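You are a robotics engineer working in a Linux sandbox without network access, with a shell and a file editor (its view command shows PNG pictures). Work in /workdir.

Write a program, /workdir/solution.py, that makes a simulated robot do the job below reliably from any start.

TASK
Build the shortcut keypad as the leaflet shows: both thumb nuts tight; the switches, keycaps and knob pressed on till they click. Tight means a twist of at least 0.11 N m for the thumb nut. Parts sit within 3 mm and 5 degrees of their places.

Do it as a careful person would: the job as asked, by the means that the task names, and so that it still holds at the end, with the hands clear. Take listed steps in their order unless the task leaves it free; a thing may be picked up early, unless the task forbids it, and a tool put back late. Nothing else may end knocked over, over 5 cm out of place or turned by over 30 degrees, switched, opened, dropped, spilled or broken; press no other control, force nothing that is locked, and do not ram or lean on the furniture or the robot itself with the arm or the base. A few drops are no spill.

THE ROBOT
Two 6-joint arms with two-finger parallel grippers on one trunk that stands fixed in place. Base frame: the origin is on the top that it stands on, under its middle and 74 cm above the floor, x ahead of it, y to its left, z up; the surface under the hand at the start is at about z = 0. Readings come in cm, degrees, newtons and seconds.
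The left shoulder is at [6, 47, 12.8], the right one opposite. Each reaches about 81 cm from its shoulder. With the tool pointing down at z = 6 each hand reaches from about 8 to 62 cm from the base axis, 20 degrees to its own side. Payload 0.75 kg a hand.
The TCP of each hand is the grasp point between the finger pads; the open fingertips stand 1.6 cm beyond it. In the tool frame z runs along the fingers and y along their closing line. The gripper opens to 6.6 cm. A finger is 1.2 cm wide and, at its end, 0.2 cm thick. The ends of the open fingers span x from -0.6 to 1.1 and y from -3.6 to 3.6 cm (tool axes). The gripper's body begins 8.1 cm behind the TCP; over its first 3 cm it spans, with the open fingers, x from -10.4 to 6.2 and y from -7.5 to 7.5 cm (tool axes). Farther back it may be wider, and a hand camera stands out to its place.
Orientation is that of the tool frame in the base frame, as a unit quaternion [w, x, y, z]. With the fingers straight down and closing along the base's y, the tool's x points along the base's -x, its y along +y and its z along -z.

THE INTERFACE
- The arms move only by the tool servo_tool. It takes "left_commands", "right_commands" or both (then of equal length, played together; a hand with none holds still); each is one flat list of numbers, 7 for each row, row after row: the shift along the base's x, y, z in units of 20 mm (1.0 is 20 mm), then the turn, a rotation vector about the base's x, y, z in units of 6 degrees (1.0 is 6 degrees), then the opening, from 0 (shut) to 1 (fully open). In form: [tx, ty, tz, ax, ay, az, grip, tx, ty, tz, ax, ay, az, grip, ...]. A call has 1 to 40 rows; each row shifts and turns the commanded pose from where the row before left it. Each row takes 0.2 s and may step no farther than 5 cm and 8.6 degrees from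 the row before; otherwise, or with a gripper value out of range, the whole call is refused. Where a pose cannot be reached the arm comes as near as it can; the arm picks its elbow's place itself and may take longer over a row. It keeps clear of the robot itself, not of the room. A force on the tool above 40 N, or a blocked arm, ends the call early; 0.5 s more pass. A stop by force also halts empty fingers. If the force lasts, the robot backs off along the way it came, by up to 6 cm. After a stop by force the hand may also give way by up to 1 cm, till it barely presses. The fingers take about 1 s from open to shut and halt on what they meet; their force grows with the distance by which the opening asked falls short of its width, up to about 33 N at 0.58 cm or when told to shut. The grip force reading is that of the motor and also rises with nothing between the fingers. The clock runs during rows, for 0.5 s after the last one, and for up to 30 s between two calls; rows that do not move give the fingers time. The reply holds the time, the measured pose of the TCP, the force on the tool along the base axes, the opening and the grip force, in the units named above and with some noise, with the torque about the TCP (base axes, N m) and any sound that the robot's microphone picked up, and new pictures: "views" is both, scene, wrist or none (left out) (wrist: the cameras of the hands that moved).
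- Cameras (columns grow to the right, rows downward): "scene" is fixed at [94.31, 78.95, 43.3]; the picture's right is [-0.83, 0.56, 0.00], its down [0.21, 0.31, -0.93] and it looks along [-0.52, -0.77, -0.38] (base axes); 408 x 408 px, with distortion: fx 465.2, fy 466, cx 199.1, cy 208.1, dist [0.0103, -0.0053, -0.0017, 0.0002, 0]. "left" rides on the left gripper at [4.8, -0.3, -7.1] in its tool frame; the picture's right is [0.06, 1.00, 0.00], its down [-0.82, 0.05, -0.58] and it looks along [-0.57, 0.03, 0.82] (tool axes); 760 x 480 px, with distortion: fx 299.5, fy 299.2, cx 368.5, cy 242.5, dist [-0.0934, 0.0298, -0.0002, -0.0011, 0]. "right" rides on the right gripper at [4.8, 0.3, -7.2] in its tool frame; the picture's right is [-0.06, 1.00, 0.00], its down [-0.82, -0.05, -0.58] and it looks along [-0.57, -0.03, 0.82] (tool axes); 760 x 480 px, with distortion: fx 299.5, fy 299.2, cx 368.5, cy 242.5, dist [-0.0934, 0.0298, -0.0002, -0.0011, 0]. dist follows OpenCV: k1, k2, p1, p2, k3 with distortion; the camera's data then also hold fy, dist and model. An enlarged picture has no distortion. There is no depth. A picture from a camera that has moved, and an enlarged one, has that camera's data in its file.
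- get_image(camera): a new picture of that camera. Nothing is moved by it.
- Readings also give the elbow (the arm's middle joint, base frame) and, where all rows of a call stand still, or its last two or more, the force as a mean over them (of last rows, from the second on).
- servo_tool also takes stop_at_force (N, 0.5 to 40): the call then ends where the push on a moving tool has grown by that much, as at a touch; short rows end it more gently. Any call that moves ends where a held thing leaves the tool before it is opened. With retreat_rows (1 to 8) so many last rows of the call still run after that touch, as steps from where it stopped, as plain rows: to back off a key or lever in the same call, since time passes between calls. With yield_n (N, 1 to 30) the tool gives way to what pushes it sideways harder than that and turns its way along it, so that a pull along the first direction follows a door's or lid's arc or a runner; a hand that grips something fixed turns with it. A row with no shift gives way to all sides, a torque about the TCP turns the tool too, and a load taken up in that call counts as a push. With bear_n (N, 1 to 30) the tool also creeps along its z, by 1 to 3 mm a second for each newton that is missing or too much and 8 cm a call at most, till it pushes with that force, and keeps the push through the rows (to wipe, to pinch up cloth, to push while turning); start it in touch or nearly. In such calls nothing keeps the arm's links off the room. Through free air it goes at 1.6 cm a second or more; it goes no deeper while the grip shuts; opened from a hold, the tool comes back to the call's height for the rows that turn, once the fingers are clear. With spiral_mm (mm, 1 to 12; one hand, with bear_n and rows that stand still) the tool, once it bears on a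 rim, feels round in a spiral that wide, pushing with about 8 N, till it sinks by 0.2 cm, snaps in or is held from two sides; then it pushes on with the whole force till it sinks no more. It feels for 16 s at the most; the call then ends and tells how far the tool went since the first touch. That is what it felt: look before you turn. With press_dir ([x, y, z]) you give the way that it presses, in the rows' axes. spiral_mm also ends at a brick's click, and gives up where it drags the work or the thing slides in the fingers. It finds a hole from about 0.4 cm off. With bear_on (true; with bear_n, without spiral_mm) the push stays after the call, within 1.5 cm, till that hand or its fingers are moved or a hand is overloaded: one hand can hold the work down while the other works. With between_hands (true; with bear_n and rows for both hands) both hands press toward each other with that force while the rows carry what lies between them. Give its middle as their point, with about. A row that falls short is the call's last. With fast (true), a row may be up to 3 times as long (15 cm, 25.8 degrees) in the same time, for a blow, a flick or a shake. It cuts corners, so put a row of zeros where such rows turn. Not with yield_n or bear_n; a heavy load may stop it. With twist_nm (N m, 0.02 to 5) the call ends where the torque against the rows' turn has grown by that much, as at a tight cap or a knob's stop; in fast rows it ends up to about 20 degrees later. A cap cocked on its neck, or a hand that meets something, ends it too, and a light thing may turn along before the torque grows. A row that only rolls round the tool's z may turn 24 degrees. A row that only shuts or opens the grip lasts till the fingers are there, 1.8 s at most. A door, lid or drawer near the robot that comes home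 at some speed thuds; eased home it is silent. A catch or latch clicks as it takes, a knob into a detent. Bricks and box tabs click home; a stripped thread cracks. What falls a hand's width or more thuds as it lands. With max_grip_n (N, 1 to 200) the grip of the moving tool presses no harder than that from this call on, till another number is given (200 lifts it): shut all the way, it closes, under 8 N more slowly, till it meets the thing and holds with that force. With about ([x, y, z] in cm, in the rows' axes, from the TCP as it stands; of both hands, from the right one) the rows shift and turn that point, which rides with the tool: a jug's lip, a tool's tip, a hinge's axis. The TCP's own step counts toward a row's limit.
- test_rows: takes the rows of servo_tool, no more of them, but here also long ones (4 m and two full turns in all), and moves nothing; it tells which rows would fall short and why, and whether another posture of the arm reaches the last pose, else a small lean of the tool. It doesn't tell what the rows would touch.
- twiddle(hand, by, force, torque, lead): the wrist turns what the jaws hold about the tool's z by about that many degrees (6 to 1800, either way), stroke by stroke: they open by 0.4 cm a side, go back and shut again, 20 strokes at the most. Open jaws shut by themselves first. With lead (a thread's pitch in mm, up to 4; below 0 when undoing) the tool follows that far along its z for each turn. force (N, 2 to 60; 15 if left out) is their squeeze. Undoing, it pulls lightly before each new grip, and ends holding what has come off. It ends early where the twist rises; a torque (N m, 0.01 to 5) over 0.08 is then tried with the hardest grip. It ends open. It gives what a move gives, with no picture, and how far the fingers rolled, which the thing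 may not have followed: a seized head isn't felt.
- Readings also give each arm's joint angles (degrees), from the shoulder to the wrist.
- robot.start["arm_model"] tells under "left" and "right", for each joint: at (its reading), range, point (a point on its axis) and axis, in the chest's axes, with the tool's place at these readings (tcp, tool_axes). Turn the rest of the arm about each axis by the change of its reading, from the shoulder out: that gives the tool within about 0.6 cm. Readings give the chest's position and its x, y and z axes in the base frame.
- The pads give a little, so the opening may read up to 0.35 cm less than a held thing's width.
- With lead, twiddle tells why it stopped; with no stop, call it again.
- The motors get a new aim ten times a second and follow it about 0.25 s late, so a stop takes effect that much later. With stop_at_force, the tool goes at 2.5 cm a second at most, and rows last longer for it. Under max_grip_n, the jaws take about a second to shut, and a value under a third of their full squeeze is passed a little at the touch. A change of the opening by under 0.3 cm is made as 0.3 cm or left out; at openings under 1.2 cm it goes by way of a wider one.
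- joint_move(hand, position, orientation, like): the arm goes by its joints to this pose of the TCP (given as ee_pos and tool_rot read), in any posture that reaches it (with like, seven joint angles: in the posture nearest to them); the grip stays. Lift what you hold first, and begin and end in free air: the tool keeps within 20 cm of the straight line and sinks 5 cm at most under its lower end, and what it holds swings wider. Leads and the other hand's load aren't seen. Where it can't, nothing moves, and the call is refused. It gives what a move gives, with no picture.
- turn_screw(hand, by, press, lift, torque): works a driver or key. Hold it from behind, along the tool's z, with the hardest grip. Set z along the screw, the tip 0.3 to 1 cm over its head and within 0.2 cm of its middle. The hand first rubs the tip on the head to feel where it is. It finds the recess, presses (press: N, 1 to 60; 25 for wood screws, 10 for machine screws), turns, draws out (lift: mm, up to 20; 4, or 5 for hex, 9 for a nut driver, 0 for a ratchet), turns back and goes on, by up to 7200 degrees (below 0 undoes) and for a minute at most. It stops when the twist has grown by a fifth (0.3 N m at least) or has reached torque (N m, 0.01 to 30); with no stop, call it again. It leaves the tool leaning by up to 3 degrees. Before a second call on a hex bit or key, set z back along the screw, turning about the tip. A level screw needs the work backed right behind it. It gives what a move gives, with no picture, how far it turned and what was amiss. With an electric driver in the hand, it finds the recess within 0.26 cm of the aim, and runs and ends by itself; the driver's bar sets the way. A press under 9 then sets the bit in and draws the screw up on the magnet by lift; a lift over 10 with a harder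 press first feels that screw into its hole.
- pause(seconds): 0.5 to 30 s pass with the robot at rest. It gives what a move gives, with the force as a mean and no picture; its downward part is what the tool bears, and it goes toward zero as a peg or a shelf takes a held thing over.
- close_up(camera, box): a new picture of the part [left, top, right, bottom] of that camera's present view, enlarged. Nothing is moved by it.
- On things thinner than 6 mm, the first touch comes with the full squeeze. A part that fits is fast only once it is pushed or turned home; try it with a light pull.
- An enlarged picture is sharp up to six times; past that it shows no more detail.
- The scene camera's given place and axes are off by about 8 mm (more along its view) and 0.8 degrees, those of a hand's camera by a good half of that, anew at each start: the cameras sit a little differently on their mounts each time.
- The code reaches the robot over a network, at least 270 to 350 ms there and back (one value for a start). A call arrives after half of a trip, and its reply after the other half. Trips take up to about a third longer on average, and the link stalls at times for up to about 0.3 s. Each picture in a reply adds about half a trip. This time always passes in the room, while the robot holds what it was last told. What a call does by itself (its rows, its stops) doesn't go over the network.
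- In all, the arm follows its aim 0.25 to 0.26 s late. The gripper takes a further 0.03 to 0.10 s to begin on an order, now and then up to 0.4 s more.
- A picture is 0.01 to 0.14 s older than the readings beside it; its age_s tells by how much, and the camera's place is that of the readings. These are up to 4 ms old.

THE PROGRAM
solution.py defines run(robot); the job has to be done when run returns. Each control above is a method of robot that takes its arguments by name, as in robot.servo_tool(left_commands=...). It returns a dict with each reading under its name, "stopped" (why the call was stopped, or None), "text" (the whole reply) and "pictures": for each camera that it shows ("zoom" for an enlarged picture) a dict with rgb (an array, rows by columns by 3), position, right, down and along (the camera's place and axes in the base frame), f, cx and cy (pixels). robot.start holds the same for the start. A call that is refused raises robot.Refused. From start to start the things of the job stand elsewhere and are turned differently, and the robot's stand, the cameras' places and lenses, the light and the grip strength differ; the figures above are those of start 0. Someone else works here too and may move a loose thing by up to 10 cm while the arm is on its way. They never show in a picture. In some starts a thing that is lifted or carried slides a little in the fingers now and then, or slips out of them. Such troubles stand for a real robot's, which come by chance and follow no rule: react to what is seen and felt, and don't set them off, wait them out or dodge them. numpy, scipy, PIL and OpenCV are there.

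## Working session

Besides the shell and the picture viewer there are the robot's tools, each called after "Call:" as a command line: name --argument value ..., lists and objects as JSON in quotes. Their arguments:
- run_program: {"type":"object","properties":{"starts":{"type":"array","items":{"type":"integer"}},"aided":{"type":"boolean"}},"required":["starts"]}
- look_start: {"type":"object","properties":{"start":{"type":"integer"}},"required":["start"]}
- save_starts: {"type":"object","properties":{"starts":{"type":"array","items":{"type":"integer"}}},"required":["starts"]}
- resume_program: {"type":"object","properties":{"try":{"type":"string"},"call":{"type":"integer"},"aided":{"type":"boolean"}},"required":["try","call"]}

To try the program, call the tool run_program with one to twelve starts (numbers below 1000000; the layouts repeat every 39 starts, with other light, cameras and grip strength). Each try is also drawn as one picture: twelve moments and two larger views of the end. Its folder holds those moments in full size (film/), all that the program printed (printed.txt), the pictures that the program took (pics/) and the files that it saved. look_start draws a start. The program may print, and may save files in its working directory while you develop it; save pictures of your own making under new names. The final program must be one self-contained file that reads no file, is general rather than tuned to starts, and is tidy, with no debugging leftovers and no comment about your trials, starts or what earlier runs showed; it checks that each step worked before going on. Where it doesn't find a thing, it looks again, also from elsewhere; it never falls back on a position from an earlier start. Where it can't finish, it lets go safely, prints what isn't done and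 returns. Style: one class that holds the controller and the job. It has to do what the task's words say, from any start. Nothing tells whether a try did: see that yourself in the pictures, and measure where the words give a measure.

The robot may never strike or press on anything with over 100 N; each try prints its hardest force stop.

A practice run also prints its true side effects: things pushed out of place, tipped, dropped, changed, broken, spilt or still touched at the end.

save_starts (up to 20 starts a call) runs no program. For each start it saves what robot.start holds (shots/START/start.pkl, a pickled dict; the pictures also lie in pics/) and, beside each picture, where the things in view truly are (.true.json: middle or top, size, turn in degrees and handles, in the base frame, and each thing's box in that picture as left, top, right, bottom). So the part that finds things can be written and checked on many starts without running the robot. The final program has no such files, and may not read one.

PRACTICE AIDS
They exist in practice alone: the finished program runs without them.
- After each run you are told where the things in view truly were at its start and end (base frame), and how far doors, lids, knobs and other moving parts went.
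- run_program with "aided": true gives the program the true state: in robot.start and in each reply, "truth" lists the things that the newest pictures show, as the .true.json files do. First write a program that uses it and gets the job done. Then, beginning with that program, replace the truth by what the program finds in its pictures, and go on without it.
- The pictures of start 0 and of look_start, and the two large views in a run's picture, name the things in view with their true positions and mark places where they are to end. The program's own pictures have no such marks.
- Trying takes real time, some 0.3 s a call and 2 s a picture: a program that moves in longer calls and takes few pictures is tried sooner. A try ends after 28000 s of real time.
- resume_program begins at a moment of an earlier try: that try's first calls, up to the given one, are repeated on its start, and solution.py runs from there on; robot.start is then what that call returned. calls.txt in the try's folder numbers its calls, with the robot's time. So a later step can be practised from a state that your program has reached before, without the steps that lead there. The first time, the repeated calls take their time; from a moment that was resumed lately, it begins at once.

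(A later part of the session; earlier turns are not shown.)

```bash
cd /workdir && cat src/c_vision.py src/d_control.py
```

```text
# ---------------------------------------------------------------- pictures

HUES = dict(purple=(268, 30, 0.37), green=(140, 35, 0.37), red=(0, 17, 0.5), yellow=(47, 14, 0.7), blue=(200, 25, 0.4),
            orange=(26, 12, 0.75), brass=(40, 22, 0.75))


def view_of(picture):
    rgb = cv2.GaussianBlur(picture['rgb'].astype(np.float32) / 255, (0, 0), 0.7)
    lens = np.array([[picture['f'], 0, picture['cx']], [0, picture.get('fy', picture['f']), picture['cy']], [0, 0, 1]])
    axes = Rotation.from_matrix(np.transpose([picture['right'], picture['down'], picture['along']])).as_matrix()
    return Record(rgb=rgb, hsv=cv2.cvtColor(rgb, cv2.COLOR_RGB2HSV), lens=lens, size=np.array(rgb.shape[1::-1]), maps={}, blockers=[],
                  dist=np.array(picture.get('dist', np.zeros(5)), float), pose=pose(picture['position'], axes))


def likeness(paint, hsv):
    """Grows by about one from the surroundings to a surface of this paint."""
    hue, saturation, value = np.moveaxis(hsv, -1, 0)
    if paint in HUES:
        middle, span, vivid = HUES[paint]
        return (np.clip(2.5 - 1.5 * np.abs(wrap(hue - middle)) / span, 0, 1)
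                * np.clip((saturation - 0.22) / (vivid - 0.22), 0, 1) * np.clip(value / 0.06 - 1, 0, 1))
    if paint == 'dark':
        return -1.4 * np.log(value + 0.03)
    if paint == 'grey':
        return np.clip((0.36 - saturation) / 0.15, 0, 1) * np.clip(value / 0.1 - 1, 0, 1)
    return 2 * np.log(value * (1 - saturation) + 0.05)


def paint_map(view, paint):
    if paint not in view.maps:
        view.maps[paint] = likeness(paint, view.hsv).astype(np.float32)
    return view.maps[paint]


def project(view, points):
    """Pixels of points given in the camera's frame."""
    x, y = (points[:, :2] / np.maximum(points[:, 2:], 0.3)).T
    k1, k2, p1, p2, k3 = view.dist
    r = np.minimum(x * x + y * y, 4)
    scale = 1 + r * (k1 + r * (k2 + r * k3))
    bent = np.c_[x * scale + 2 * p1 * x * y + p2 * (r + 2 * x * x), y * scale + p1 * (r + 2 * y * y) + 2 * p2 * x * y]
    return bent * np.diag(view.lens)[:2] + view.lens[:2, 2]


def rays(view, pixels):
    pixels = np.asarray(pixels, float).reshape(-1, 1, 2)
    plain = cv2.undistortPointsIter(pixels, view.lens, view.dist, None, None, (cv2.TERM_CRITERIA_COUNT, 12, 0))[:, 0]
    return np.c_[plain, np.ones(len(plain))]


def in_frame(view, pixels, border=4):
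    return (pixels > border).all(-1) & (pixels < view.size - 1 - border).all(-1)


def lookup(image, pixels):
    pixels = pixels.astype(np.float32)
    return cv2.remap(image, pixels[..., 0], pixels[..., 1], cv2.INTER_LINEAR, borderMode=cv2.BORDER_REPLICATE)


def first_hits(directions, bodies):
    """Depth, body number and paint of the first solid that each ray from the camera meets."""
    depth, owner = np.full(len(directions), np.inf), np.full(len(directions), -1)
    paint = np.full(len(directions), '', 'U8')
    for index, (shape, place) in enumerate(bodies):
        local, eye = directions @ place[:3, :3], inv(place)[:3, 3]
        for piece in shape:
            if piece.planes is not None:
                slope = piece.planes[:, :3] @ local.T + 1e-12
                reach = -(piece.planes[:, :3] @ eye + piece.planes[:, 3])[:, None] / slope
                enter, leave = np.where(slope < 0, reach, 0).max(0), np.where(slope > 0, reach, np.inf).min(0)
                surface = leave if piece.hollow else enter
                hit = (enter < leave) & (surface < depth)
                depth[hit], owner[hit], paint[hit] = surface[hit], index, piece.paint
    return depth, owner, paint


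def outline(view, bodies, others, spacing=5.0):
    """Points along the visible edges of some bodies, with their pixels and outward normals in the picture."""
    parts = []
    for index, (shape, place) in enumerate(bodies):
        eye = inv(place)[:3, 3]
        for piece in shape:
            start, end, first, second, inner = piece.edges.transpose(1, 0, 2)
            front = [((eye - start) * normal).sum(1) > 0 for normal in (first, second)]
            crease = front[0] & front[1] & piece.creases & ((first * second).sum(1) < 0.95)
            use = (front[0] != front[1]) | crease
            start, end, inner = (carry(place, points[use]) for points in (start, end, inner))
            count = np.clip(norm(project(view, start) - project(view, end), axis=1) / spacing, 1, 80).astype(int)
            k = np.repeat(np.arange(len(start)), count)
            share = (np.arange(len(k)) - np.repeat(np.cumsum(count) - count, count) + 0.5) / count[k]
            parts.append((start[k] + share[:, None] * (end - start)[k], (end - start)[k], inner[k], crease[use][k],
                          *(np.full(len(k), value) for value in (index, piece.planes is None, piece.paint))))
    columns = [np.concatenate(column) for column in zip(*parts)]
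    shown = (columns[0][:, 2] > 1) & in_frame(view, project(view, columns[0]))
    if not shown.any():
        return None
    point, along, inner, crease, owner, marked, paint = (column[shown] for column in columns)
    at = project(view, point)
    tangent = project(view, point + 1e-3 * along) - at
    normal = tangent[:, ::-1] * (1, -1) / (norm(tangent, axis=1, keepdims=True) + 1e-12)
    normal *= np.sign(((at - project(view, point + 1e-3 * (inner - point))) * normal).sum(1))[:, None]
    hits = first_hits(rays(view, np.vstack([at - 2.5 * normal, at, at + 3 * normal])), [*bodies, *others])
    depth, whose, seen = (hit.reshape(3, -1) for hit in hits)
    free = depth > point[:, 2] - 0.05
    keep = free[1] & (whose[0] == owner) & (free[2] | (whose[2] == owner))
    keep &= crease | marked | ((seen[0] == paint) & (seen[2] != paint))
    if not (keep & ~crease).any():
        return None
    return Record(point=point[keep], at=at[keep], normal=normal[keep], paint=paint[keep], crease=crease[keep])


def painted(view, samples, pixels):
    found = np.zeros(pixels.shape[:-1], np.float32)
    for paint in set(samples.paint):
        rows = samples.paint == paint
        found[rows] = lookup(paint_map(view, paint), pixels[rows])
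    return found


def best_shift(view, samples, reach):
    """The shift of a whole outline that best puts its paints inside it and other colours outside."""
    grid = np.arange(-20, 21) * reach / 20
    shifts = np.stack(np.meshgrid(grid, grid), -1).reshape(-1, 2)
    at, gap = samples.at[:, None] + shifts, (2 + reach / 12) * samples.normal[:, None]
    score = np.clip(painted(view, samples, at - gap) - painted(view, samples, at + gap), -1, 1)[~samples.crease].mean(0)
    score = cv2.GaussianBlur(score.reshape(41, 41), (0, 0), 1).ravel()
    return shifts[np.argmax(score - 0.04 * (shifts ** 2).sum(1) / reach ** 2)]


def edge_offsets(view, samples, reach):
    """For each outline point: how far along its normal the picture shows a fitting edge, and how clearly."""
    steps = np.arange(-reach - 2.5, reach + 2.51, 0.5)
    at = samples.at[:, None] + steps[:, None] * samples.normal[:, None]
    aside = 1.5 * samples.normal[:, None, ::-1] * (1, -1)
    rgb = sum(lookup(view.rgb, at + k * aside) for k in (-1, 0, 1)) / 3
    like = painted(view, samples, at)
    slope = norm(rgb[:, 6:-2] - rgb[:, 2:-6], axis=2)
    middle = slope[:, 1:-1]
    drop = np.where(samples.crease[:, None], 0.5 * (reach < 5), np.minimum(like[:, :-10] - like[:, 10:], 1))
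    peaks = (middle >= slope[:, :-2]) & (middle > slope[:, 2:])
    score = np.sqrt(middle) * drop * peaks * (1 - 0.5 * (steps[5:-5] / reach) ** 2)
    best, rows = score.argmax(1), np.arange(len(score))
    before, peak, after = (slope[rows, best + k] for k in range(3))
    offset = steps[5 + best] + 0.25 * np.clip((before - after) / (before - 2 * peak + after - 1e-9), -1, 1)
    return offset, np.clip(score[rows, best] / 0.2, 0, 1) * (score[rows, best] > 0.04)


def fit(view, group, guess, spread, others=(), search=0, reaches=(12, 8, 5, 3, 2.5, 2), prior=None):
    """Lays a rigid group of (shape, place) onto the picture's edges; all poses are in the camera's frame.

    spread tells how far the prior may be off, in cm and degrees along the group's axes. The result's share is the
    part of the outline that the picture confirms.
    """
    prior = guess if prior is None else prior
    stiffness = np.diag(1 / np.r_[spread[:3], np.radians(spread[3:])] ** 2)
    place = guess
    for reach in (0,) * bool(search) + tuple(reaches):
        samples = outline(view, [(shape, place @ at) for shape, at in group], others)
        if samples is None:
            return Record(pose=guess, share=0.0, count=0, samples=None)
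        if reach:
            offset, trust = edge_offsets(view, samples, reach)
        else:
            offset, trust = samples.normal @ best_shift(view, samples, search), np.ones(len(samples.at))
        goal, local = samples.at + offset[:, None] * samples.normal, carry(inv(place), samples.point)
        scale, softening = (max(reach / 3, 0.6), 2 if reach < 5 else 1) if reach else (4, 0)

        def miss(frame):
            return ((project(view, carry(frame, local)) - goal) * samples.normal).sum(1)

        for _ in range(4):
            errors = miss(place)
            slopes = np.transpose([(miss(stepped(place, change)) - errors) / 1e-4 for change in np.eye(6) * 1e-4])
            weight = trust / (1 + (errors / scale) ** 2) ** softening / (2 * scale) ** 2
            curvature = slopes.T * weight @ slopes + stiffness
            pull = slopes.T @ (weight * errors) + stiffness @ between(prior, place)
            place = stepped(place, -np.linalg.solve(curvature, pull))
    samples.good = (trust > 0) & (np.abs(miss(place)) < 1.2)
    return Record(pose=place, share=samples.good[~samples.crease].mean(), count=int(samples.good.sum()), samples=samples,
                  doubt=np.sqrt(np.diag(inv(curvature))))


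# ---------------------------------------------------------------- the controller and the job

PLAY = np.radians([0.17, 0.95, 0.35, 0.17, 0.2, 0.17])
SCATTER = np.r_[[0.04] * 3, np.radians([0.2] * 3)]


class KeypadBuilder:
    def __init__(self, robot):
        self.robot, self.reply = robot, robot.start
        self.arms = {name: self.new_arm(name) for name in ('left', 'right')}
        self.left, self.right = self.arms.values()

    # ------------------------------------------------------------ readings

    def new_arm(self, name):
        shoulder = np.add(self.reply['chest position'], self.reply['arm_model'][name]['point'][1])
        arm = Record(name=name, shoulder=shoulder, grip=1.0, twist=np.zeros(3), lift=0.0, seen_from=None, held=None,
                     play=np.r_[PLAY, np.zeros(6)], doubt=np.diag(np.r_[PLAY / 3, np.radians([0.1] * 6), [0] * 6] ** 2))
        self.forget_aim(arm, 0.2)
        view = view_of(self.reply['pictures'][name])
        arm.camera = Record(lens=view.lens, dist=view.dist, size=view.size)
        arm.eye = self.find_fingers(view, inv(view.pose) @ self.read(arm), self.opening(arm))
        return arm

    def call(self, control, **arguments):
        self.reply = {**self.reply, **getattr(self.robot, control)(**arguments)}
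        return self.reply

    def read(self, arm):
        w, x, y, z = self.reply[arm.name + '_tool_rot']
        return pose(self.reply[arm.name + '_ee_pos'], Rotation.from_quat([x, y, z, w]).as_matrix())

    def opening(self, arm):
        return self.reply[arm.name + '_opening']

    @staticmethod
    def heading(arm, frame):
        x, y, _ = frame[:3, 3] - arm.shoulder
        return np.degrees(np.arctan2(y, x))

    def corrected(self, arm, frame, sense=1):
        """Where the tool truly is at a reading (or, with sense -1, what is read at a true pose)."""
        twist = flat(yaw=self.heading(arm, frame))[:3, :3] @ arm.twist
        return pose(frame[:3, 3] + sense * arm.lift * UP, turn(sense * twist) @ frame[:3, :3])

    def tool(self, arm):
        return self.corrected(arm, self.read(arm))

    # ------------------------------------------------------------ moving

    def forget_aim(self, arm, shift=0.6):
        """The commanded pose is only known to lie near the reading; the next moves tell where."""
        arm.aim = self.read(arm)
        arm.doubt[12:], arm.doubt[:, 12:] = 0, 0
        arm.doubt[12:, 12:] = np.diag(np.r_[[shift] * 3, np.radians([1.0] * 3)] ** 2)

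    def waypoints(self, arm, start, goal, pace):
        """Poses along the straight line, easing in and out, rolling the way that the wrist allows."""
        ends = []
        for frame in (start, goal):
            tilt = righting(-frame[:3, 2])
            heading = self.heading(arm, frame)
            ends.append(np.r_[frame[:3, 3], tilt, heading + wrap(yaw_of(turn(tilt) @ frame[:3, :3] @ DOWN) - heading)])
        change = ends[1] - ends[0]
        angle = np.hypot(np.degrees(norm(change[3:6])), change[6])
        count = int(max(norm(change[:3]) / pace, angle / 7, 2 * norm(change[:3]) ** 0.5 - 1.5)) + 1
        speed = np.minimum(np.minimum(np.arange(1, count + 3), np.arange(count + 2, 0, -1)) ** 1.5, 4)
        states = ends[0] + (np.cumsum(speed) / speed.sum())[:, None] * change
        return [pose(state[:3], turn(-state[3:6]) @ facing(state[6])) for state in states]

    def send(self, arm, aims, **options):
        """Plays a list of commanded poses, splitting steps that are too long."""
        rows = []
        for aim in aims:
            shift, twist = aim[:3, 3] - arm.aim[:3, 3], np.degrees(turn_of(aim[:3, :3] @ arm.aim[:3, :3].T))
            count = int(max(norm(shift) / 4.9, norm(twist) / 8.5)) + 1
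            rows += [[*(shift / 2 / count), *(twist / 6 / count), arm.grip]] * count
            arm.aim = aim
        for first in range(0, len(rows), 40):
            commands = [float(value) for row in rows[first:first + 40] for value in row]
            if self.call('servo_tool', **{arm.name + '_commands': commands}, **options)['stopped']:
                self.forget_aim(arm)
                return False
        return True

    def move(self, arm, *goals, pace=2.5, touching=False):
        """Moves the tool through these true poses, leading each joint by the play that its friction causes."""
        start = self.read(arm)
        first = joints = joints_for(arm.shoulder, start)
        sense, aims = np.zeros(6), []
        for goal in goals:
            goal = self.corrected(arm, goal, -1)
            for waypoint in self.waypoints(arm, start, goal, pace):
                wanted = joints_for(arm.shoulder, waypoint)
                sense = np.where(np.abs(wanted - joints) > 2e-5, np.sign(wanted - joints), sense)
                joints = wanted
                aims.append(chain(arm.shoulder, joints + sense * arm.play[:6] - arm.play[6:])[0])
            start = goal
        eased = aims[-1] if touching else chain(arm.shoulder, joints - arm.play[6:])[0]
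        done = self.send(arm, aims + aims[-1:] * 2 + [eased])
        if done and not touching:
            self.learn_play(arm, first, sense, aims[-1])
        return done

    def learn_play(self, arm, before, sense, aim):
        """A Kalman filter on each joint's play and droop, and on the error of the commanded pose as reckoned."""
        tool = self.read(arm)
        joints = joints_for(arm.shoulder, tool)
        travel = np.degrees(norm((joints - before)[1:5]))
        drift = np.radians([0.003, 0.015, 0.008, 0.003, 0.003, 0.003, 0.008, 0.025, 0.02, 0.02, 0.02, 0.015])
        arm.doubt[:12, :12] += np.diag(drift ** 2) * (1 + travel)
        per_pose = inv(chain(arm.shoulder, joints)[1])
        moved = (sense != 0) & ((np.abs(joints - before) > np.radians(0.08)) | (PLAY < np.radians(0.25)))
        slopes = np.c_[-np.diag(sense), np.eye(6), per_pose[:, :3], per_pose[:, 3:] @ tool[:3, :3]][moved]
        surprise = (joints - joints_for(arm.shoulder, aim))[moved] - slopes[:, :12] @ arm.play
        noise = (per_pose * SCATTER ** 2 @ per_pose.T + np.eye(6) * np.radians(0.07) ** 2)[np.ix_(moved, moved)]
        gain = arm.doubt @ slopes.T @ inv(slopes @ arm.doubt @ slopes.T + noise)
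        change = gain @ surprise
        arm.doubt -= gain @ slopes @ arm.doubt
        arm.play += change[:12]
        arm.play[:6] = np.clip(arm.play[:6], PLAY / 3, PLAY * 2)
        arm.aim = pose(arm.aim[:3, 3] + change[12:15], arm.aim[:3, :3] @ turn(change[15:]))

    def settle(self, arm, goal, tolerance=0.1, tries=6, span=1.0, height=0.15):
        """Moves till the readings put the tool, and what reaches span from it, at the goal.

        The arm scatters by about half a millimetre, so a fine tolerance is met by trying again.
        """
        for attempt in range(tries + 1):
            tool = self.tool(arm)
            miss = goal[:3, :3].T @ (carry(tool, UP * FINGERTIP) - carry(goal, UP * FINGERTIP))
            twist = turn_of(tool[:3, :3] @ goal[:3, :3].T)
            shift = goal[:3, :3] @ miss
            if np.hypot(norm(shift[:2]), 1.5 * span * twist[2]) < tolerance and abs(shift[2]) < height and norm(twist) < 0.02:
                return True
            if attempt < tries:
                kept = twist * (1, 1, 0) * min(1, 0.007 / (norm(twist[:2]) + 1e-9)) * (norm(shift) < 1.5)
                self.move(arm, pose(goal[:3, 3], turn(kept) @ goal[:3, :3]), pace=1.5)
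        return False

    def set_opening(self, arm, width, **options):
        arm.grip = float(np.clip(width / FULL_OPENING, 0, 1))
        self.send(arm, [arm.aim] * 2, **options)
        return self.opening(arm)

    # ------------------------------------------------------------ seeing

    @staticmethod
    def find_fingers(view, guess, opening):
        """The tool's pose in its camera's frame, from the fingers' outlines."""
        spread = np.array([0.5, 0.5, 0.7, 0.4, 0.4, 0.4])
        rough = fit(view, jaws(np.eye(4), opening), guess, spread, search=36, reaches=(16, 12, 8, 5))
        return fit(view, jaws(np.eye(4), opening), rough.pose, spread, reaches=(5, 3, 2), prior=guess).pose

    def look(self, arm, around=None, width=None):
        """A picture from a hand's camera, enlarged to a field so many cm wide around a point if one is given."""
        if around is None:
            view = view_of(self.robot.get_image(camera=arm.name)['pictures'][arm.name])
        else:
            whole, size = arm.camera, arm.camera.size
            point = carry(arm.eye @ inv(self.tool(arm)), [around])
            half = size / 2 * np.clip(width * whole.lens[0, 0] / point[0, 2] / size[0], 0.2, 0.9)
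            middle = np.clip(project(whole, point)[0], half, size - half)
            box = [int(value) for value in (*(middle - half), *(middle + half))]
            view = view_of(self.robot.close_up(camera=arm.name, box=box)['pictures']['zoom'])
        view.arm, view.reading = arm, self.read(arm)
        view.blockers = jaws(arm.eye, self.opening(arm))
        view.pose = self.corrected(arm, view.reading) @ inv(arm.eye)
        return view

    def level(self, view, group, guess, slack=1.0, others=()):
        """Fits a large thing that lies flat, and corrects the hand's tilt and height by it."""
        arm = view.arm
        doubt = 3.0
        if arm.seen_from is not None:
            change = between(arm.seen_from, view.reading)
            tilted = np.degrees(norm(arm.seen_from[:3, 2] - view.reading[:3, 2]))
            doubt = min(doubt, 0.3 + 0.03 * norm(change[:3]) + 0.05 * tilted + 0.3 * abs(change[5]))
        found = self.locate(view, group, guess, np.array([slack, slack, 0.25 * doubt, doubt, doubt, 4 * slack]), others)
        if found.share > 0.55 and found.count > 40:
            tool = self.corrected(arm, view.reading)
            twist = turn(righting(found.place[:3, 2])) @ tool[:3, :3] @ view.reading[:3, :3].T
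            arm.twist = flat(yaw=-self.heading(arm, tool))[:3, :3] @ turn_of(twist)
            arm.lift += guess[2, 3] - (self.corrected(arm, view.reading) @ inv(arm.eye) @ found.pose)[2, 3]
            arm.seen_from = view.reading
            view.pose = self.corrected(arm, view.reading) @ inv(arm.eye)
            found.place = view.pose @ found.pose
        return found

    def locate(self, view, group, guess, spread, others=()):
        """Fits a group near its guessed place in the room."""
        to_camera = inv(view.pose)
        start = to_camera @ guess
        search = np.clip(2 * max(spread[:3]) * view.lens[0, 0] / norm(start[:3, 3]), 6, 120)
        reaches = [reach for reach in (30, 20, 12, 8) if reach < 0.7 * search] + [5, 3, 2.5, 2]
        others = view.blockers + [(shape, to_camera @ place) for shape, place in others]
        found = fit(view, group, start, spread, others, search, reaches)
        found.place = view.pose @ found.pose
        return found
```

```bash
cd /workdir && cat src/dev_hooks.py src/xcommon.py src/x3.py src/x7.py src/x8.py
```

```text
# ================= development only
import pickle, time, os, copy, traceback
np.set_printoptions(precision=2, suppress=True, linewidth=220)
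LOG = []
STATES = {}
VIEWS = []
def draw(v, *fits, scale=1):
    im = cv2.resize((v.rgb[..., ::-1] * 255).astype(np.uint8), None, fx=scale, fy=scale, interpolation=cv2.INTER_CUBIC)
    for f in fits:
        s = f.samples
        if s is None: continue
        for p, g in zip(s.at, s.good):
            cv2.circle(im, tuple((((p + .5) * scale - .5) * 16).round().astype(int)), 14, (0, 255, 255) if g else (0, 0, 255), -1, cv2.LINE_AA, 4)
    return im
def shot(v, tag, *fits):
    n = len(LOG)
    cv2.imwrite(f'v{n:03d}_{tag}.jpg', draw(v, *fits), [1, 92])
    d = {k: x for k, x in vars(v).items() if k not in ('rgb', 'hsv', 'maps', 'arm')}
    d.update(rgb=cv2.imencode('.png', (v.rgb * 255).round().astype(np.uint8))[1], arm=copy.deepcopy(v.arm), fits=[(f.pose, getattr(f, 'place', None)) for f in fits])
    pickle.dump(d, open(f'v{n:03d}_{tag}.pkl', 'wb'))
def load_view(path):
    d = pickle.load(open(path, 'rb')); v = Record(**d); v.rgb = cv2.imdecode(d['rgb'], 1).astype(np.float32) / 255
    v.hsv = cv2.cvtColor(v.rgb, cv2.COLOR_RGB2HSV); v.maps = {}
    return v
def six(T):
    return np.r_[T[:3, 3], np.degrees(turn_of(T[:3, :3]))]
def xyzt(T):
    return np.r_[T[:3, 3], -np.degrees(righting(T[:3, 2] * np.sign(T[2, 2])))[:2], yaw_of(T if T[2, 2] > 0 else T @ pose(rotation=DOWN))]
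def dsix(A, B):
    return np.r_[B[:3, 3] - A[:3, 3], np.degrees(turn_of(B[:3, :3] @ A[:3, :3].T))]
class Spy:
    def __init__(s, robot): s.r = robot; s.start = robot.start; s.Refused = robot.Refused; s.truth = robot.start.get('truth')
    def __getattr__(s, name):
        def f(**k):
            r = getattr(s.r, name)(**k)
            LOG.append((name, k, {a: b for a, b in r.items() if a != 'pictures'}))
            if r.get('truth') and r.get('pictures'): s.truth = r['truth']
            if name not in ('get_image', 'close_up'):
                extra = {a: b for a, b in r.items() if not a.startswith(('left_', 'right_', 'chest')) and a not in ('t', 'text', 'pictures', 'truth', 'stopped', 'stops so far') and 'mean force' not in a and 'joints allow' not in a}
                if extra or r['stopped']: print('   !', len(LOG), name, r['t'], r['stopped'], extra)
            return r
        return f
def things(truth):
    T = {}
    for t in (truth['things'] if isinstance(truth, dict) else truth): T.setdefault(t['name'], []).append(t)
    return T
def save_state(b, tag=''):
    print('== state', len(LOG), tag, 't', b.reply['t'])
    pickle.dump((len(LOG), {k: ({a: c for a, c in v.items() if a != 'pictures'} if k == 'reply' else v) for k, v in vars(b).items() if k != 'robot'}), open(f'state{len(LOG):03d}.pkl', 'wb'))
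def load_state(robot, path):
    b = KeypadBuilder.__new__(KeypadBuilder); n, d = pickle.load(open(path, 'rb')); vars(b).update(d); b.robot = robot
    LOG.extend([None] * n)
    return b
def run(robot):
    try: experiment(Spy(robot))
    except Exception: traceback.print_exc(file=__import__('sys').stdout)
    pickle.dump(LOG, open('log.pkl', 'wb'))
ONE = lambda n: [(SHAPES[n], np.eye(4))]
def tru(b, *names):
    T = things(b.robot.truth)
    for n in names:
        for t in T.get(n, []): print('      truth', n, t['centre'], t['yaw'], t['tilt'])
def mv(b, arm, *goals, tag='', **k):
    b.move(arm, *goals, **k)
    print('   mv', len(LOG), tag, b.reply['t'], 'err', dsix(goals[-1], b.tool(arm)), 'F', b.reply[arm.name + '_contact_force'])
def st(b, arm, goal, tol=.05, tries=8, **kk):
    n = len(LOG); errs = []; m = b.move
    def spy(*a, **k):
        r = m(*a, **k); errs.append(dsix(goal, b.tool(arm))[[0, 1, 2, 5]] * [10, 10, 10, 1]); return r
    b.move = spy; ok = b.settle(arm, goal, tol, tries, **kk); del b.move
    print('   st', len(LOG), ok, b.reply['t'], ' '.join('(%.1f %.1f %.1f %.1f)' % tuple(e) for e in errs), dsix(goal, b.tool(arm))[3:])
def rep(tag, f): print(' fit', len(LOG), tag, xyzt(f.place), f'share {f.share:.2f} n {f.count}')
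def held(b, v, name, spread=(.1, .03, .1, 1, 2, .5), others=()):
    arm = v.arm
    g = fit(v, ONE(name), arm.eye @ arm.held, np.array(spread), v.blockers, reaches=(8, 5, 3, 2.5, 2)); g.place = v.pose @ g.pose
    if g.share > .5: arm.held = inv(arm.eye) @ g.pose
    return g
def tour(b, arm, case, group, tag, spots):
    for x, y, z, yaw, tilt in spots:
        b.move(arm, pinching(carry(case, (x, y, z)), yaw_of(case) + yaw, tilt))
        v = b.look(arm); f = b.level(v, group, case, .7); rep(tag, f); shot(v, tag, f)
STACK = ONE('case') + [(SHAPES['plate'], flat(z=1.8))]
def say(b):
    print('   ' + ' | '.join(l for l in b.reply['text'].split('\n') if not l.startswith(('right', 'chest', 'left_joint', 'left_elbow'))))
def sight(b, arm, name=None, slack=.5):
    v = b.look(arm); others = []; fits = []
    if name:
        g = held(b, v, name, (.2, .03, .2, 1, 1, .01 if name in ('nut', 'knob') else 1)); others = [(SHAPES[name], g.place)]; rep('held', g); fits = [g]
    f = b.level(v, STACK, b.case, slack, others); rep('case', f); shot(v, 'sight', f, *fits)
    if f.share > .5: b.case = flat(*f.place[:2, 3], 0, yaw_of(f.place))
def roll(b, arm, angle, step=24, hold=0, **k):
    n = int(np.ceil(abs(angle) / step)); axis = arm.aim[:3, 2]; before = b.reply[arm.name + '_joint angles'][-1]
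    rows = [[0, 0, 0, *(axis * angle / n / 6), arm.grip]] * n + [[0] * 6 + [arm.grip]] * hold
    b.call('servo_tool', **{arm.name + '_commands': [float(x) for r in rows for x in r]}, **k)
    done = b.reply[arm.name + '_joint angles'][-1] - before
    arm.aim = arm.aim @ flat(yaw=done if b.reply['stopped'] else angle)
    print('   roll', len(LOG), b.reply['t'], angle, round(done, 1), xyzt(b.tool(arm)), 'F', b.reply[arm.name + '_contact_force'], 'M', b.reply[arm.name + '_moment'], 'op', b.opening(arm))
def brief(b, arm, *names):
    v = b.look(arm); T = things(b.robot.truth)
    print('        ', [(t['centre'], t['yaw'], t['tilt']) for n in names for t in T.get(n, []) if t['centre'][0] < 39])
    return v
def pick(b, name, place, grip_z, width, h0=5):
    arm = b.left; arm.grip = (width + 1.3) / 6.6; round_ = name in ('nut', 'knob'); yaw = yaw_of(place)
    for h in (h0, 2):
        mv(b, arm, pinching(place[:3, 3] + UP * (grip_z + h), yaw))
        v = b.look(arm); f = b.locate(v, ONE(name), place, np.array([.5, .5, .2, .5, .5, .01 if round_ else 4])); rep(name, f); shot(v, name, f)
        v = b.look(arm, place[:3, 3], 8); f = b.locate(v, ONE(name), f.place, np.array([.1, .1, .2, .5, .5, .01 if round_ else 2])); rep(name, f); shot(v, name + '_zoom', f)
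        place = flat(*f.place[:2, 3], place[2, 3], yaw_of(f.place)); yaw = yaw_of(place)
    goal = pinching(place[:3, 3] + UP * grip_z, yaw)
    st(b, arm, goal, .12, height=.08)
    v = b.look(arm, place[:3, 3], 7); f = b.locate(v, ONE(name), place, np.array([.1, .1, .2, .5, .5, .01 if round_ else 2])); rep(name, f); shot(v, name + '_at', f)
    print('open', b.set_opening(arm, 0)); arm.held = inv(b.tool(arm)) @ place
    mv(b, arm, raised(goal, 5))
    v = b.look(arm, (b.tool(arm) @ arm.held)[:3, 3], 7); g = held(b, v, name, (.2, .2, .2, 2, 2, .01 if round_ else 2)); rep('held', g); shot(v, name + '_held', g); print(xyzt(arm.held))
def fit_in(b, name, true_name, x, hover, seat, width):
    arm = b.left
    def over(z, dx=0): return b.case @ flat(x + dx, 0, z) @ inv(arm.held)
    mv(b, arm, over(6.5, -1)); sight(b, arm, name, 1)
    mv(b, arm, over(hover + .8)); sight(b, arm, name, .3)
    st(b, arm, over(hover), .05, 10, height=.1); v = brief(b, arm, true_name, 'keypad case'); shot(v, name + '_over')
    save_state(b, name + ' over')
    for z in (seat + .3, seat, seat - .3):
        mv(b, arm, over(z), pace=1, touching=True); print('     z', (b.tool(arm) @ arm.held)[2, 3]); brief(b, arm, true_name)
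    v = b.look(arm, carry(b.case, (x, 0, 3)), 7); shot(v, name + '_down')
    b.set_opening(arm, width + .7); b.forget_aim(arm, .3)
    mv(b, arm, raised(b.tool(arm), 2.5)); v = b.look(arm, carry(b.case, (x, 0, 3)), 7); shot(v, name + '_free'); brief(b, arm, true_name)
    save_state(b, name + ' free')
def press(b, name, true_name, x, top):
    arm = b.left
    b.set_opening(arm, 0)
    def over(z): return pinching(carry(b.case, (x, 0, z)), yaw_of(b.case))
    st(b, arm, over(top + .5), .08)
    for z in np.arange(top, top - 2, -.3):
        mv(b, arm, over(z), pace=1, touching=True); print('     z', b.tool(arm)[2, 3] - 1.6); brief(b, arm, true_name)
        if b.reply['left_contact_force'][2] > 27 or b.reply['stopped']: break
    v = b.look(arm, carry(b.case, (x, 0, 3)), 7); shot(v, name + '_pressed')
    mv(b, arm, over(top + 3)); brief(b, arm, true_name)
    save_state(b, name + ' pressed')
def experiment(robot):
    b = KeypadBuilder(robot); arm = b.right
    case = flat(43.8, -1.9, 0, 89); tray = flat(45.88, -27.9, 0, 90)
    parts = dict(weight=flat(52.7, -28, .45, 90), board=flat(46.7, -27.9, 1.32, 90), plate=flat(39.5, -27.9, 1.2, 90))
    s = b.tool(arm); TILT = 15
    mv(b, arm, pose(s[:3, 3] + (8, -5, 0), s[:3, :3]), pinching((44, -22, 14), -90, TILT))
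    v = b.look(arm); f = b.level(v, ONE('tray'), tray); rep('tray', f); shot(v, 'tray', f)
    inside = []
    for name, grip_z, width, seat, true_name in (('weight', .45, 1.6, .5, 'brass weight'), ('board', -.4, 4.26, 1.53, 'keypad board'), ('plate', -.25, 5.4, 1.7, 'switch plate')):
        place = parts[name]; others = [(SHAPES[n], p) for n, p in parts.items() if n != name]
        arm.grip = min(1, (width + 1.3) / 6.6)
        for h in (6, 2.5):
            mv(b, arm, pinching(place[:3, 3] + UP * (grip_z + h), yaw_of(place) + 180, TILT))
            v = b.look(arm); f = b.level(v, ONE(name), place, .6, others) if name != 'weight' else b.locate(v, ONE(name), place, np.array([.6, .6, .2, .5, .5, 3]), others)
            rep(name, f); shot(v, name, f); place = flat(*f.place[:2, 3], place[2, 3], yaw_of(f.place))
        goal = pinching(place[:3, 3] + UP * grip_z, yaw_of(place) + 180, TILT)
        st(b, arm, raised(goal, 1.4), .15); st(b, arm, goal, .12)
        v = b.look(arm); f = b.locate(v, ONE(name), place, np.array([.3, .3, .2, 1, 1, 2]), others); rep(name, f); shot(v, name + '_at', f)
        print('open', b.set_opening(arm, 0), b.reply['right_finger_force'])
        arm.held = inv(b.tool(arm)) @ f.place
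        mv(b, arm, raised(goal, 5)); del parts[name]
        v = b.look(arm); f = held(b, v, name, (.3, .3, .3, 3, 3, 2)); rep('held', f); shot(v, name + '_held', f); tru(b, true_name)
        hover = 1.3 if name == 'weight' else 3.6
        mv(b, arm, case @ flat(-3, -4.5, 7) @ inv(arm.held))
        seen = []
        for side, h in ((-5, 5.5), (5, 5.5)):
            mv(b, arm, case @ flat(0, side, h) @ inv(arm.held))
            v = b.look(arm); g = held(b, v, name)
            f = b.level(v, ONE('case') + inside, case, .7, [(SHAPES[name], g.place)])
            rep('held', g); rep('case', f); shot(v, name + '_case', f, g)
            case = flat(*f.place[:2, 3], 0, yaw_of(f.place)); seen.append(np.r_[case[:2, 3], 0, yaw_of(case)])
        case = flat(*np.mean(seen, 0)); tru(b, true_name, 'keypad case')
        save_state(b, name + ' sighted')
        mv(b, arm, raised(case, 5.5) @ inv(arm.held))
        st(b, arm, raised(case, hover + .7) @ inv(arm.held), .2, height=.4)
        if name == 'weight':
            v = b.look(arm); g = held(b, v, name); f = b.level(v, ONE('case'), case, .3, [(SHAPES[name], g.place)]); g.place = v.pose @ g.pose
            shot(v, 'weight_near', f, g); rep('held', g); rep('case', f); case = flat(*f.place[:2, 3], 0, yaw_of(f.place))
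        st(b, arm, raised(case, hover) @ inv(arm.held), .045 if name == 'weight' else .08, 25, span=5.5 if name == 'weight' else 8.6)
        v = b.look(arm); g = held(b, v, name); rep('held', g); shot(v, name + '_over', g); tru(b, true_name, 'keypad case')
        for h in np.linspace(hover, seat, 4)[1:] if name != 'weight' else []:
            mv(b, arm, raised(case, h) @ inv(arm.held), pace=1, touching=True)
        v = b.look(arm); g = held(b, v, name); rep('held', g); shot(v, name + '_down', g); tru(b, true_name, 'keypad case')
        print('open', b.set_opening(arm, min(6.6, width + 1)))
        mv(b, arm, raised(b.tool(arm), 6))
        inside = [(SHAPES[name], flat(z=seat))]
        v = b.look(arm); g = b.locate(v, ONE(name), raised(case, seat), np.array([.2, .2, .2, 2, 2, 2]), [(SHAPES['case'], case)]); f = b.locate(v, ONE('case'), case, np.array([.2, .2, .1, .5, .5, 1]), [(SHAPES[name], g.place)])
        rep('put', g); rep('case', f); shot(v, name + '_put', f, g); tru(b, true_name, 'keypad case')
        tour(b, arm, case, ONE('case') + inside, name + '_tour', [(-3, -4, 5, 180, 15), (0, 4, 5, 180, 20), (-5, 0, 5, 180, 5)])
        save_state(b, name + ' put'); print(np.degrees(arm.play))
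def experiment(robot):
    b = load_state(robot, '/workdir/runs/013_start1/state093.pkl'); arm = b.right
    case = flat(43.77, -2.1, 0, 89.5); name = 'plate'; true_name = 'switch plate'
    inside = [(SHAPES['board'], flat(z=1.6))]
    seen = []
    for side, h in ((5, 5.8), (-5, 5.8)):
        mv(b, arm, case @ flat(0, side, h) @ inv(arm.held))
        v = b.look(arm); g = held(b, v, name, (.2, .03, .3, 1, 3, .5))
        f = b.level(v, ONE('case') + inside, case, .7, [(SHAPES[name], g.place)])
        rep('held', g); rep('case', f); shot(v, name + '_case', f, g)
        case = flat(*f.place[:2, 3], 0, yaw_of(f.place)); seen.append(np.r_[case[:2, 3], 0, yaw_of(case)])
    case = flat(*np.mean(seen, 0))
    mv(b, arm, raised(case, 5.5) @ inv(arm.held))
    st(b, arm, raised(case, 4.2) @ inv(arm.held), .2, height=.4)
    for off in ((0, 0), (.12, 0), (-.12, 0), (0, .12), (0, -.12)):
        aim = case @ flat(*off)
        st(b, arm, raised(aim, 3.6) @ inv(arm.held), .06, 10, span=8.6)
        v = b.look(arm); g = held(b, v, name); rep('held', g); shot(v, name + '_over', g); tru(b, true_name, 'keypad case')
        mv(b, arm, raised(aim, 2.55) @ inv(arm.held), pace=1, touching=True)
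        now = b.tool(arm) @ arm.held; print('now', xyzt(now))
        if now[2, 3] < 2.85: break
    mv(b, arm, raised(aim, 1.8) @ inv(arm.held), pace=1, touching=True)
    v = b.look(arm); g = held(b, v, name); rep('held', g); shot(v, name + '_down', g); tru(b, true_name, 'keypad case')
    print('open', b.set_opening(arm, 6.6))
    mv(b, arm, raised(b.tool(arm), 6))
    inside = [(SHAPES['plate'], flat(z=1.8))]
    tour(b, arm, case, ONE('case') + inside, name + '_tour', [(-3, -4, 6, 180, 15), (0, 4, 6, 180, 20)])
    tru(b, true_name, 'keypad case')
    mv(b, arm, pinching((42, -28, 14), -90, 10))
    save_state(b, 'plate put')
def experiment(robot):
    b = load_state(robot, '/workdir/runs/014_start1/state113.pkl'); arm = b.left
    case = flat(43.75, -2.1, 0, 89.5); stack = ONE('case') + [(SHAPES['plate'], flat(z=1.8))]
    s = b.tool(arm)
    mv(b, arm, pose(s[:3, 3] + (8, 0, 0), s[:3, :3]), pinching((44, 15, 12), 90, 15))
    v = b.look(arm); f = b.level(v, ONE('tray'), flat(47.9, 23.9, 0, 93), 1.5); rep('tray', f); shot(v, 'tray', f)
    for h in (8, 4):
        mv(b, arm, pinching(carry(case, (2.5, 0, h)), yaw_of(case), 18))
        v = b.look(arm); f = b.level(v, stack, case, 1.); rep('case', f); shot(v, 'case', f); case = flat(*f.place[:2, 3], 0, yaw_of(f.place))
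    goal = pinching(carry(case, (2.6, 0, .7)), yaw_of(case), 18)
    st(b, arm, raised(goal, 2.4), .2, height=.4); st(b, arm, goal, .2, height=.25)
    print('open', b.set_opening(arm, 0)); arm.held = inv(b.tool(arm)) @ case
    for p in (flat(38, -1.5, .3, 90), flat(32.5, -1, .3, 90), flat(32.4, 6, .3, 90), flat(32.3, 13, .3, 91), flat(32.3, 20, .2, 91)):
        mv(b, arm, p @ inv(arm.held), pace=1.5)
        v = b.look(arm); g = fit(v, stack, arm.eye @ arm.held, np.array([.3, .3, .3, 3, 3, 2]), v.blockers, reaches=(12, 8, 5, 3, 2.5, 2)); g.place = v.pose @ g.pose; rep('held', g); shot(v, 'held', g)
        tru(b, 'keypad case', 'switch plate')
    case = flat(32.3, 20, 0, 91)
    mv(b, arm, raised(case, -.1) @ inv(arm.held), pace=1, touching=True)
    print('open', b.set_opening(arm, 6.6))
    mv(b, arm, raised(b.tool(arm), 6))
    mv(b, arm, pinching(carry(case, (-3, 0, 7)), 91, 0))
    v = b.look(arm); f = b.level(v, stack, case, 1.); rep('case', f); shot(v, 'case', f); b.case = case = flat(*f.place[:2, 3], 0, yaw_of(f.place)); tru(b, 'keypad case', 'switch plate')
    save_state(b, 'carried')
    mv(b, arm, pinching((45, 24, 9), 0, 0))
    v = b.look(arm); f = b.level(v, ONE('tray'), flat(47.9, 23.9, 0, 93), 1.5); rep('tray', f); shot(v, 'tray', f)
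    nut = f.place @ flat(-.5, -5.3, .45)
    arm.grip = 3.8 / 6.6
    for h in (6, 3):
        mv(b, arm, pose(nut[:3, 3] + UP * (h + 1.6), facing(0)))
        v = b.look(arm); f = b.locate(v, ONE('nut'), nut, np.array([.6, .6, .2, .5, .5, .01])); rep('nut', f); shot(v, 'nut', f)
        v = b.look(arm, nut[:3, 3], 7); f = b.locate(v, ONE('nut'), f.place, np.array([.2, .2, .2, .5, .5, .01])); rep('nut', f); shot(v, 'nutzoom', f)
        nut = flat(*f.place[:2, 3], .45)
    goal = pose(nut[:3, 3] + UP * (.3 + 1.6), facing(0))
    st(b, arm, raised(goal, 1.4), .15); st(b, arm, goal, .08)
    print('open', b.set_opening(arm, 0)); arm.held = inv(b.tool(arm)) @ nut
    mv(b, arm, raised(goal, 5))
    v = b.look(arm, (b.tool(arm) @ arm.held)[:3, 3], 7); g = held(b, v, 'nut', (.3, .3, .3, 2, 2, .01)); rep('held', g); shot(v, 'nut_held', g); print(six(arm.held)); tru(b, 'thumb nut')
    save_state(b, 'nut held')
```

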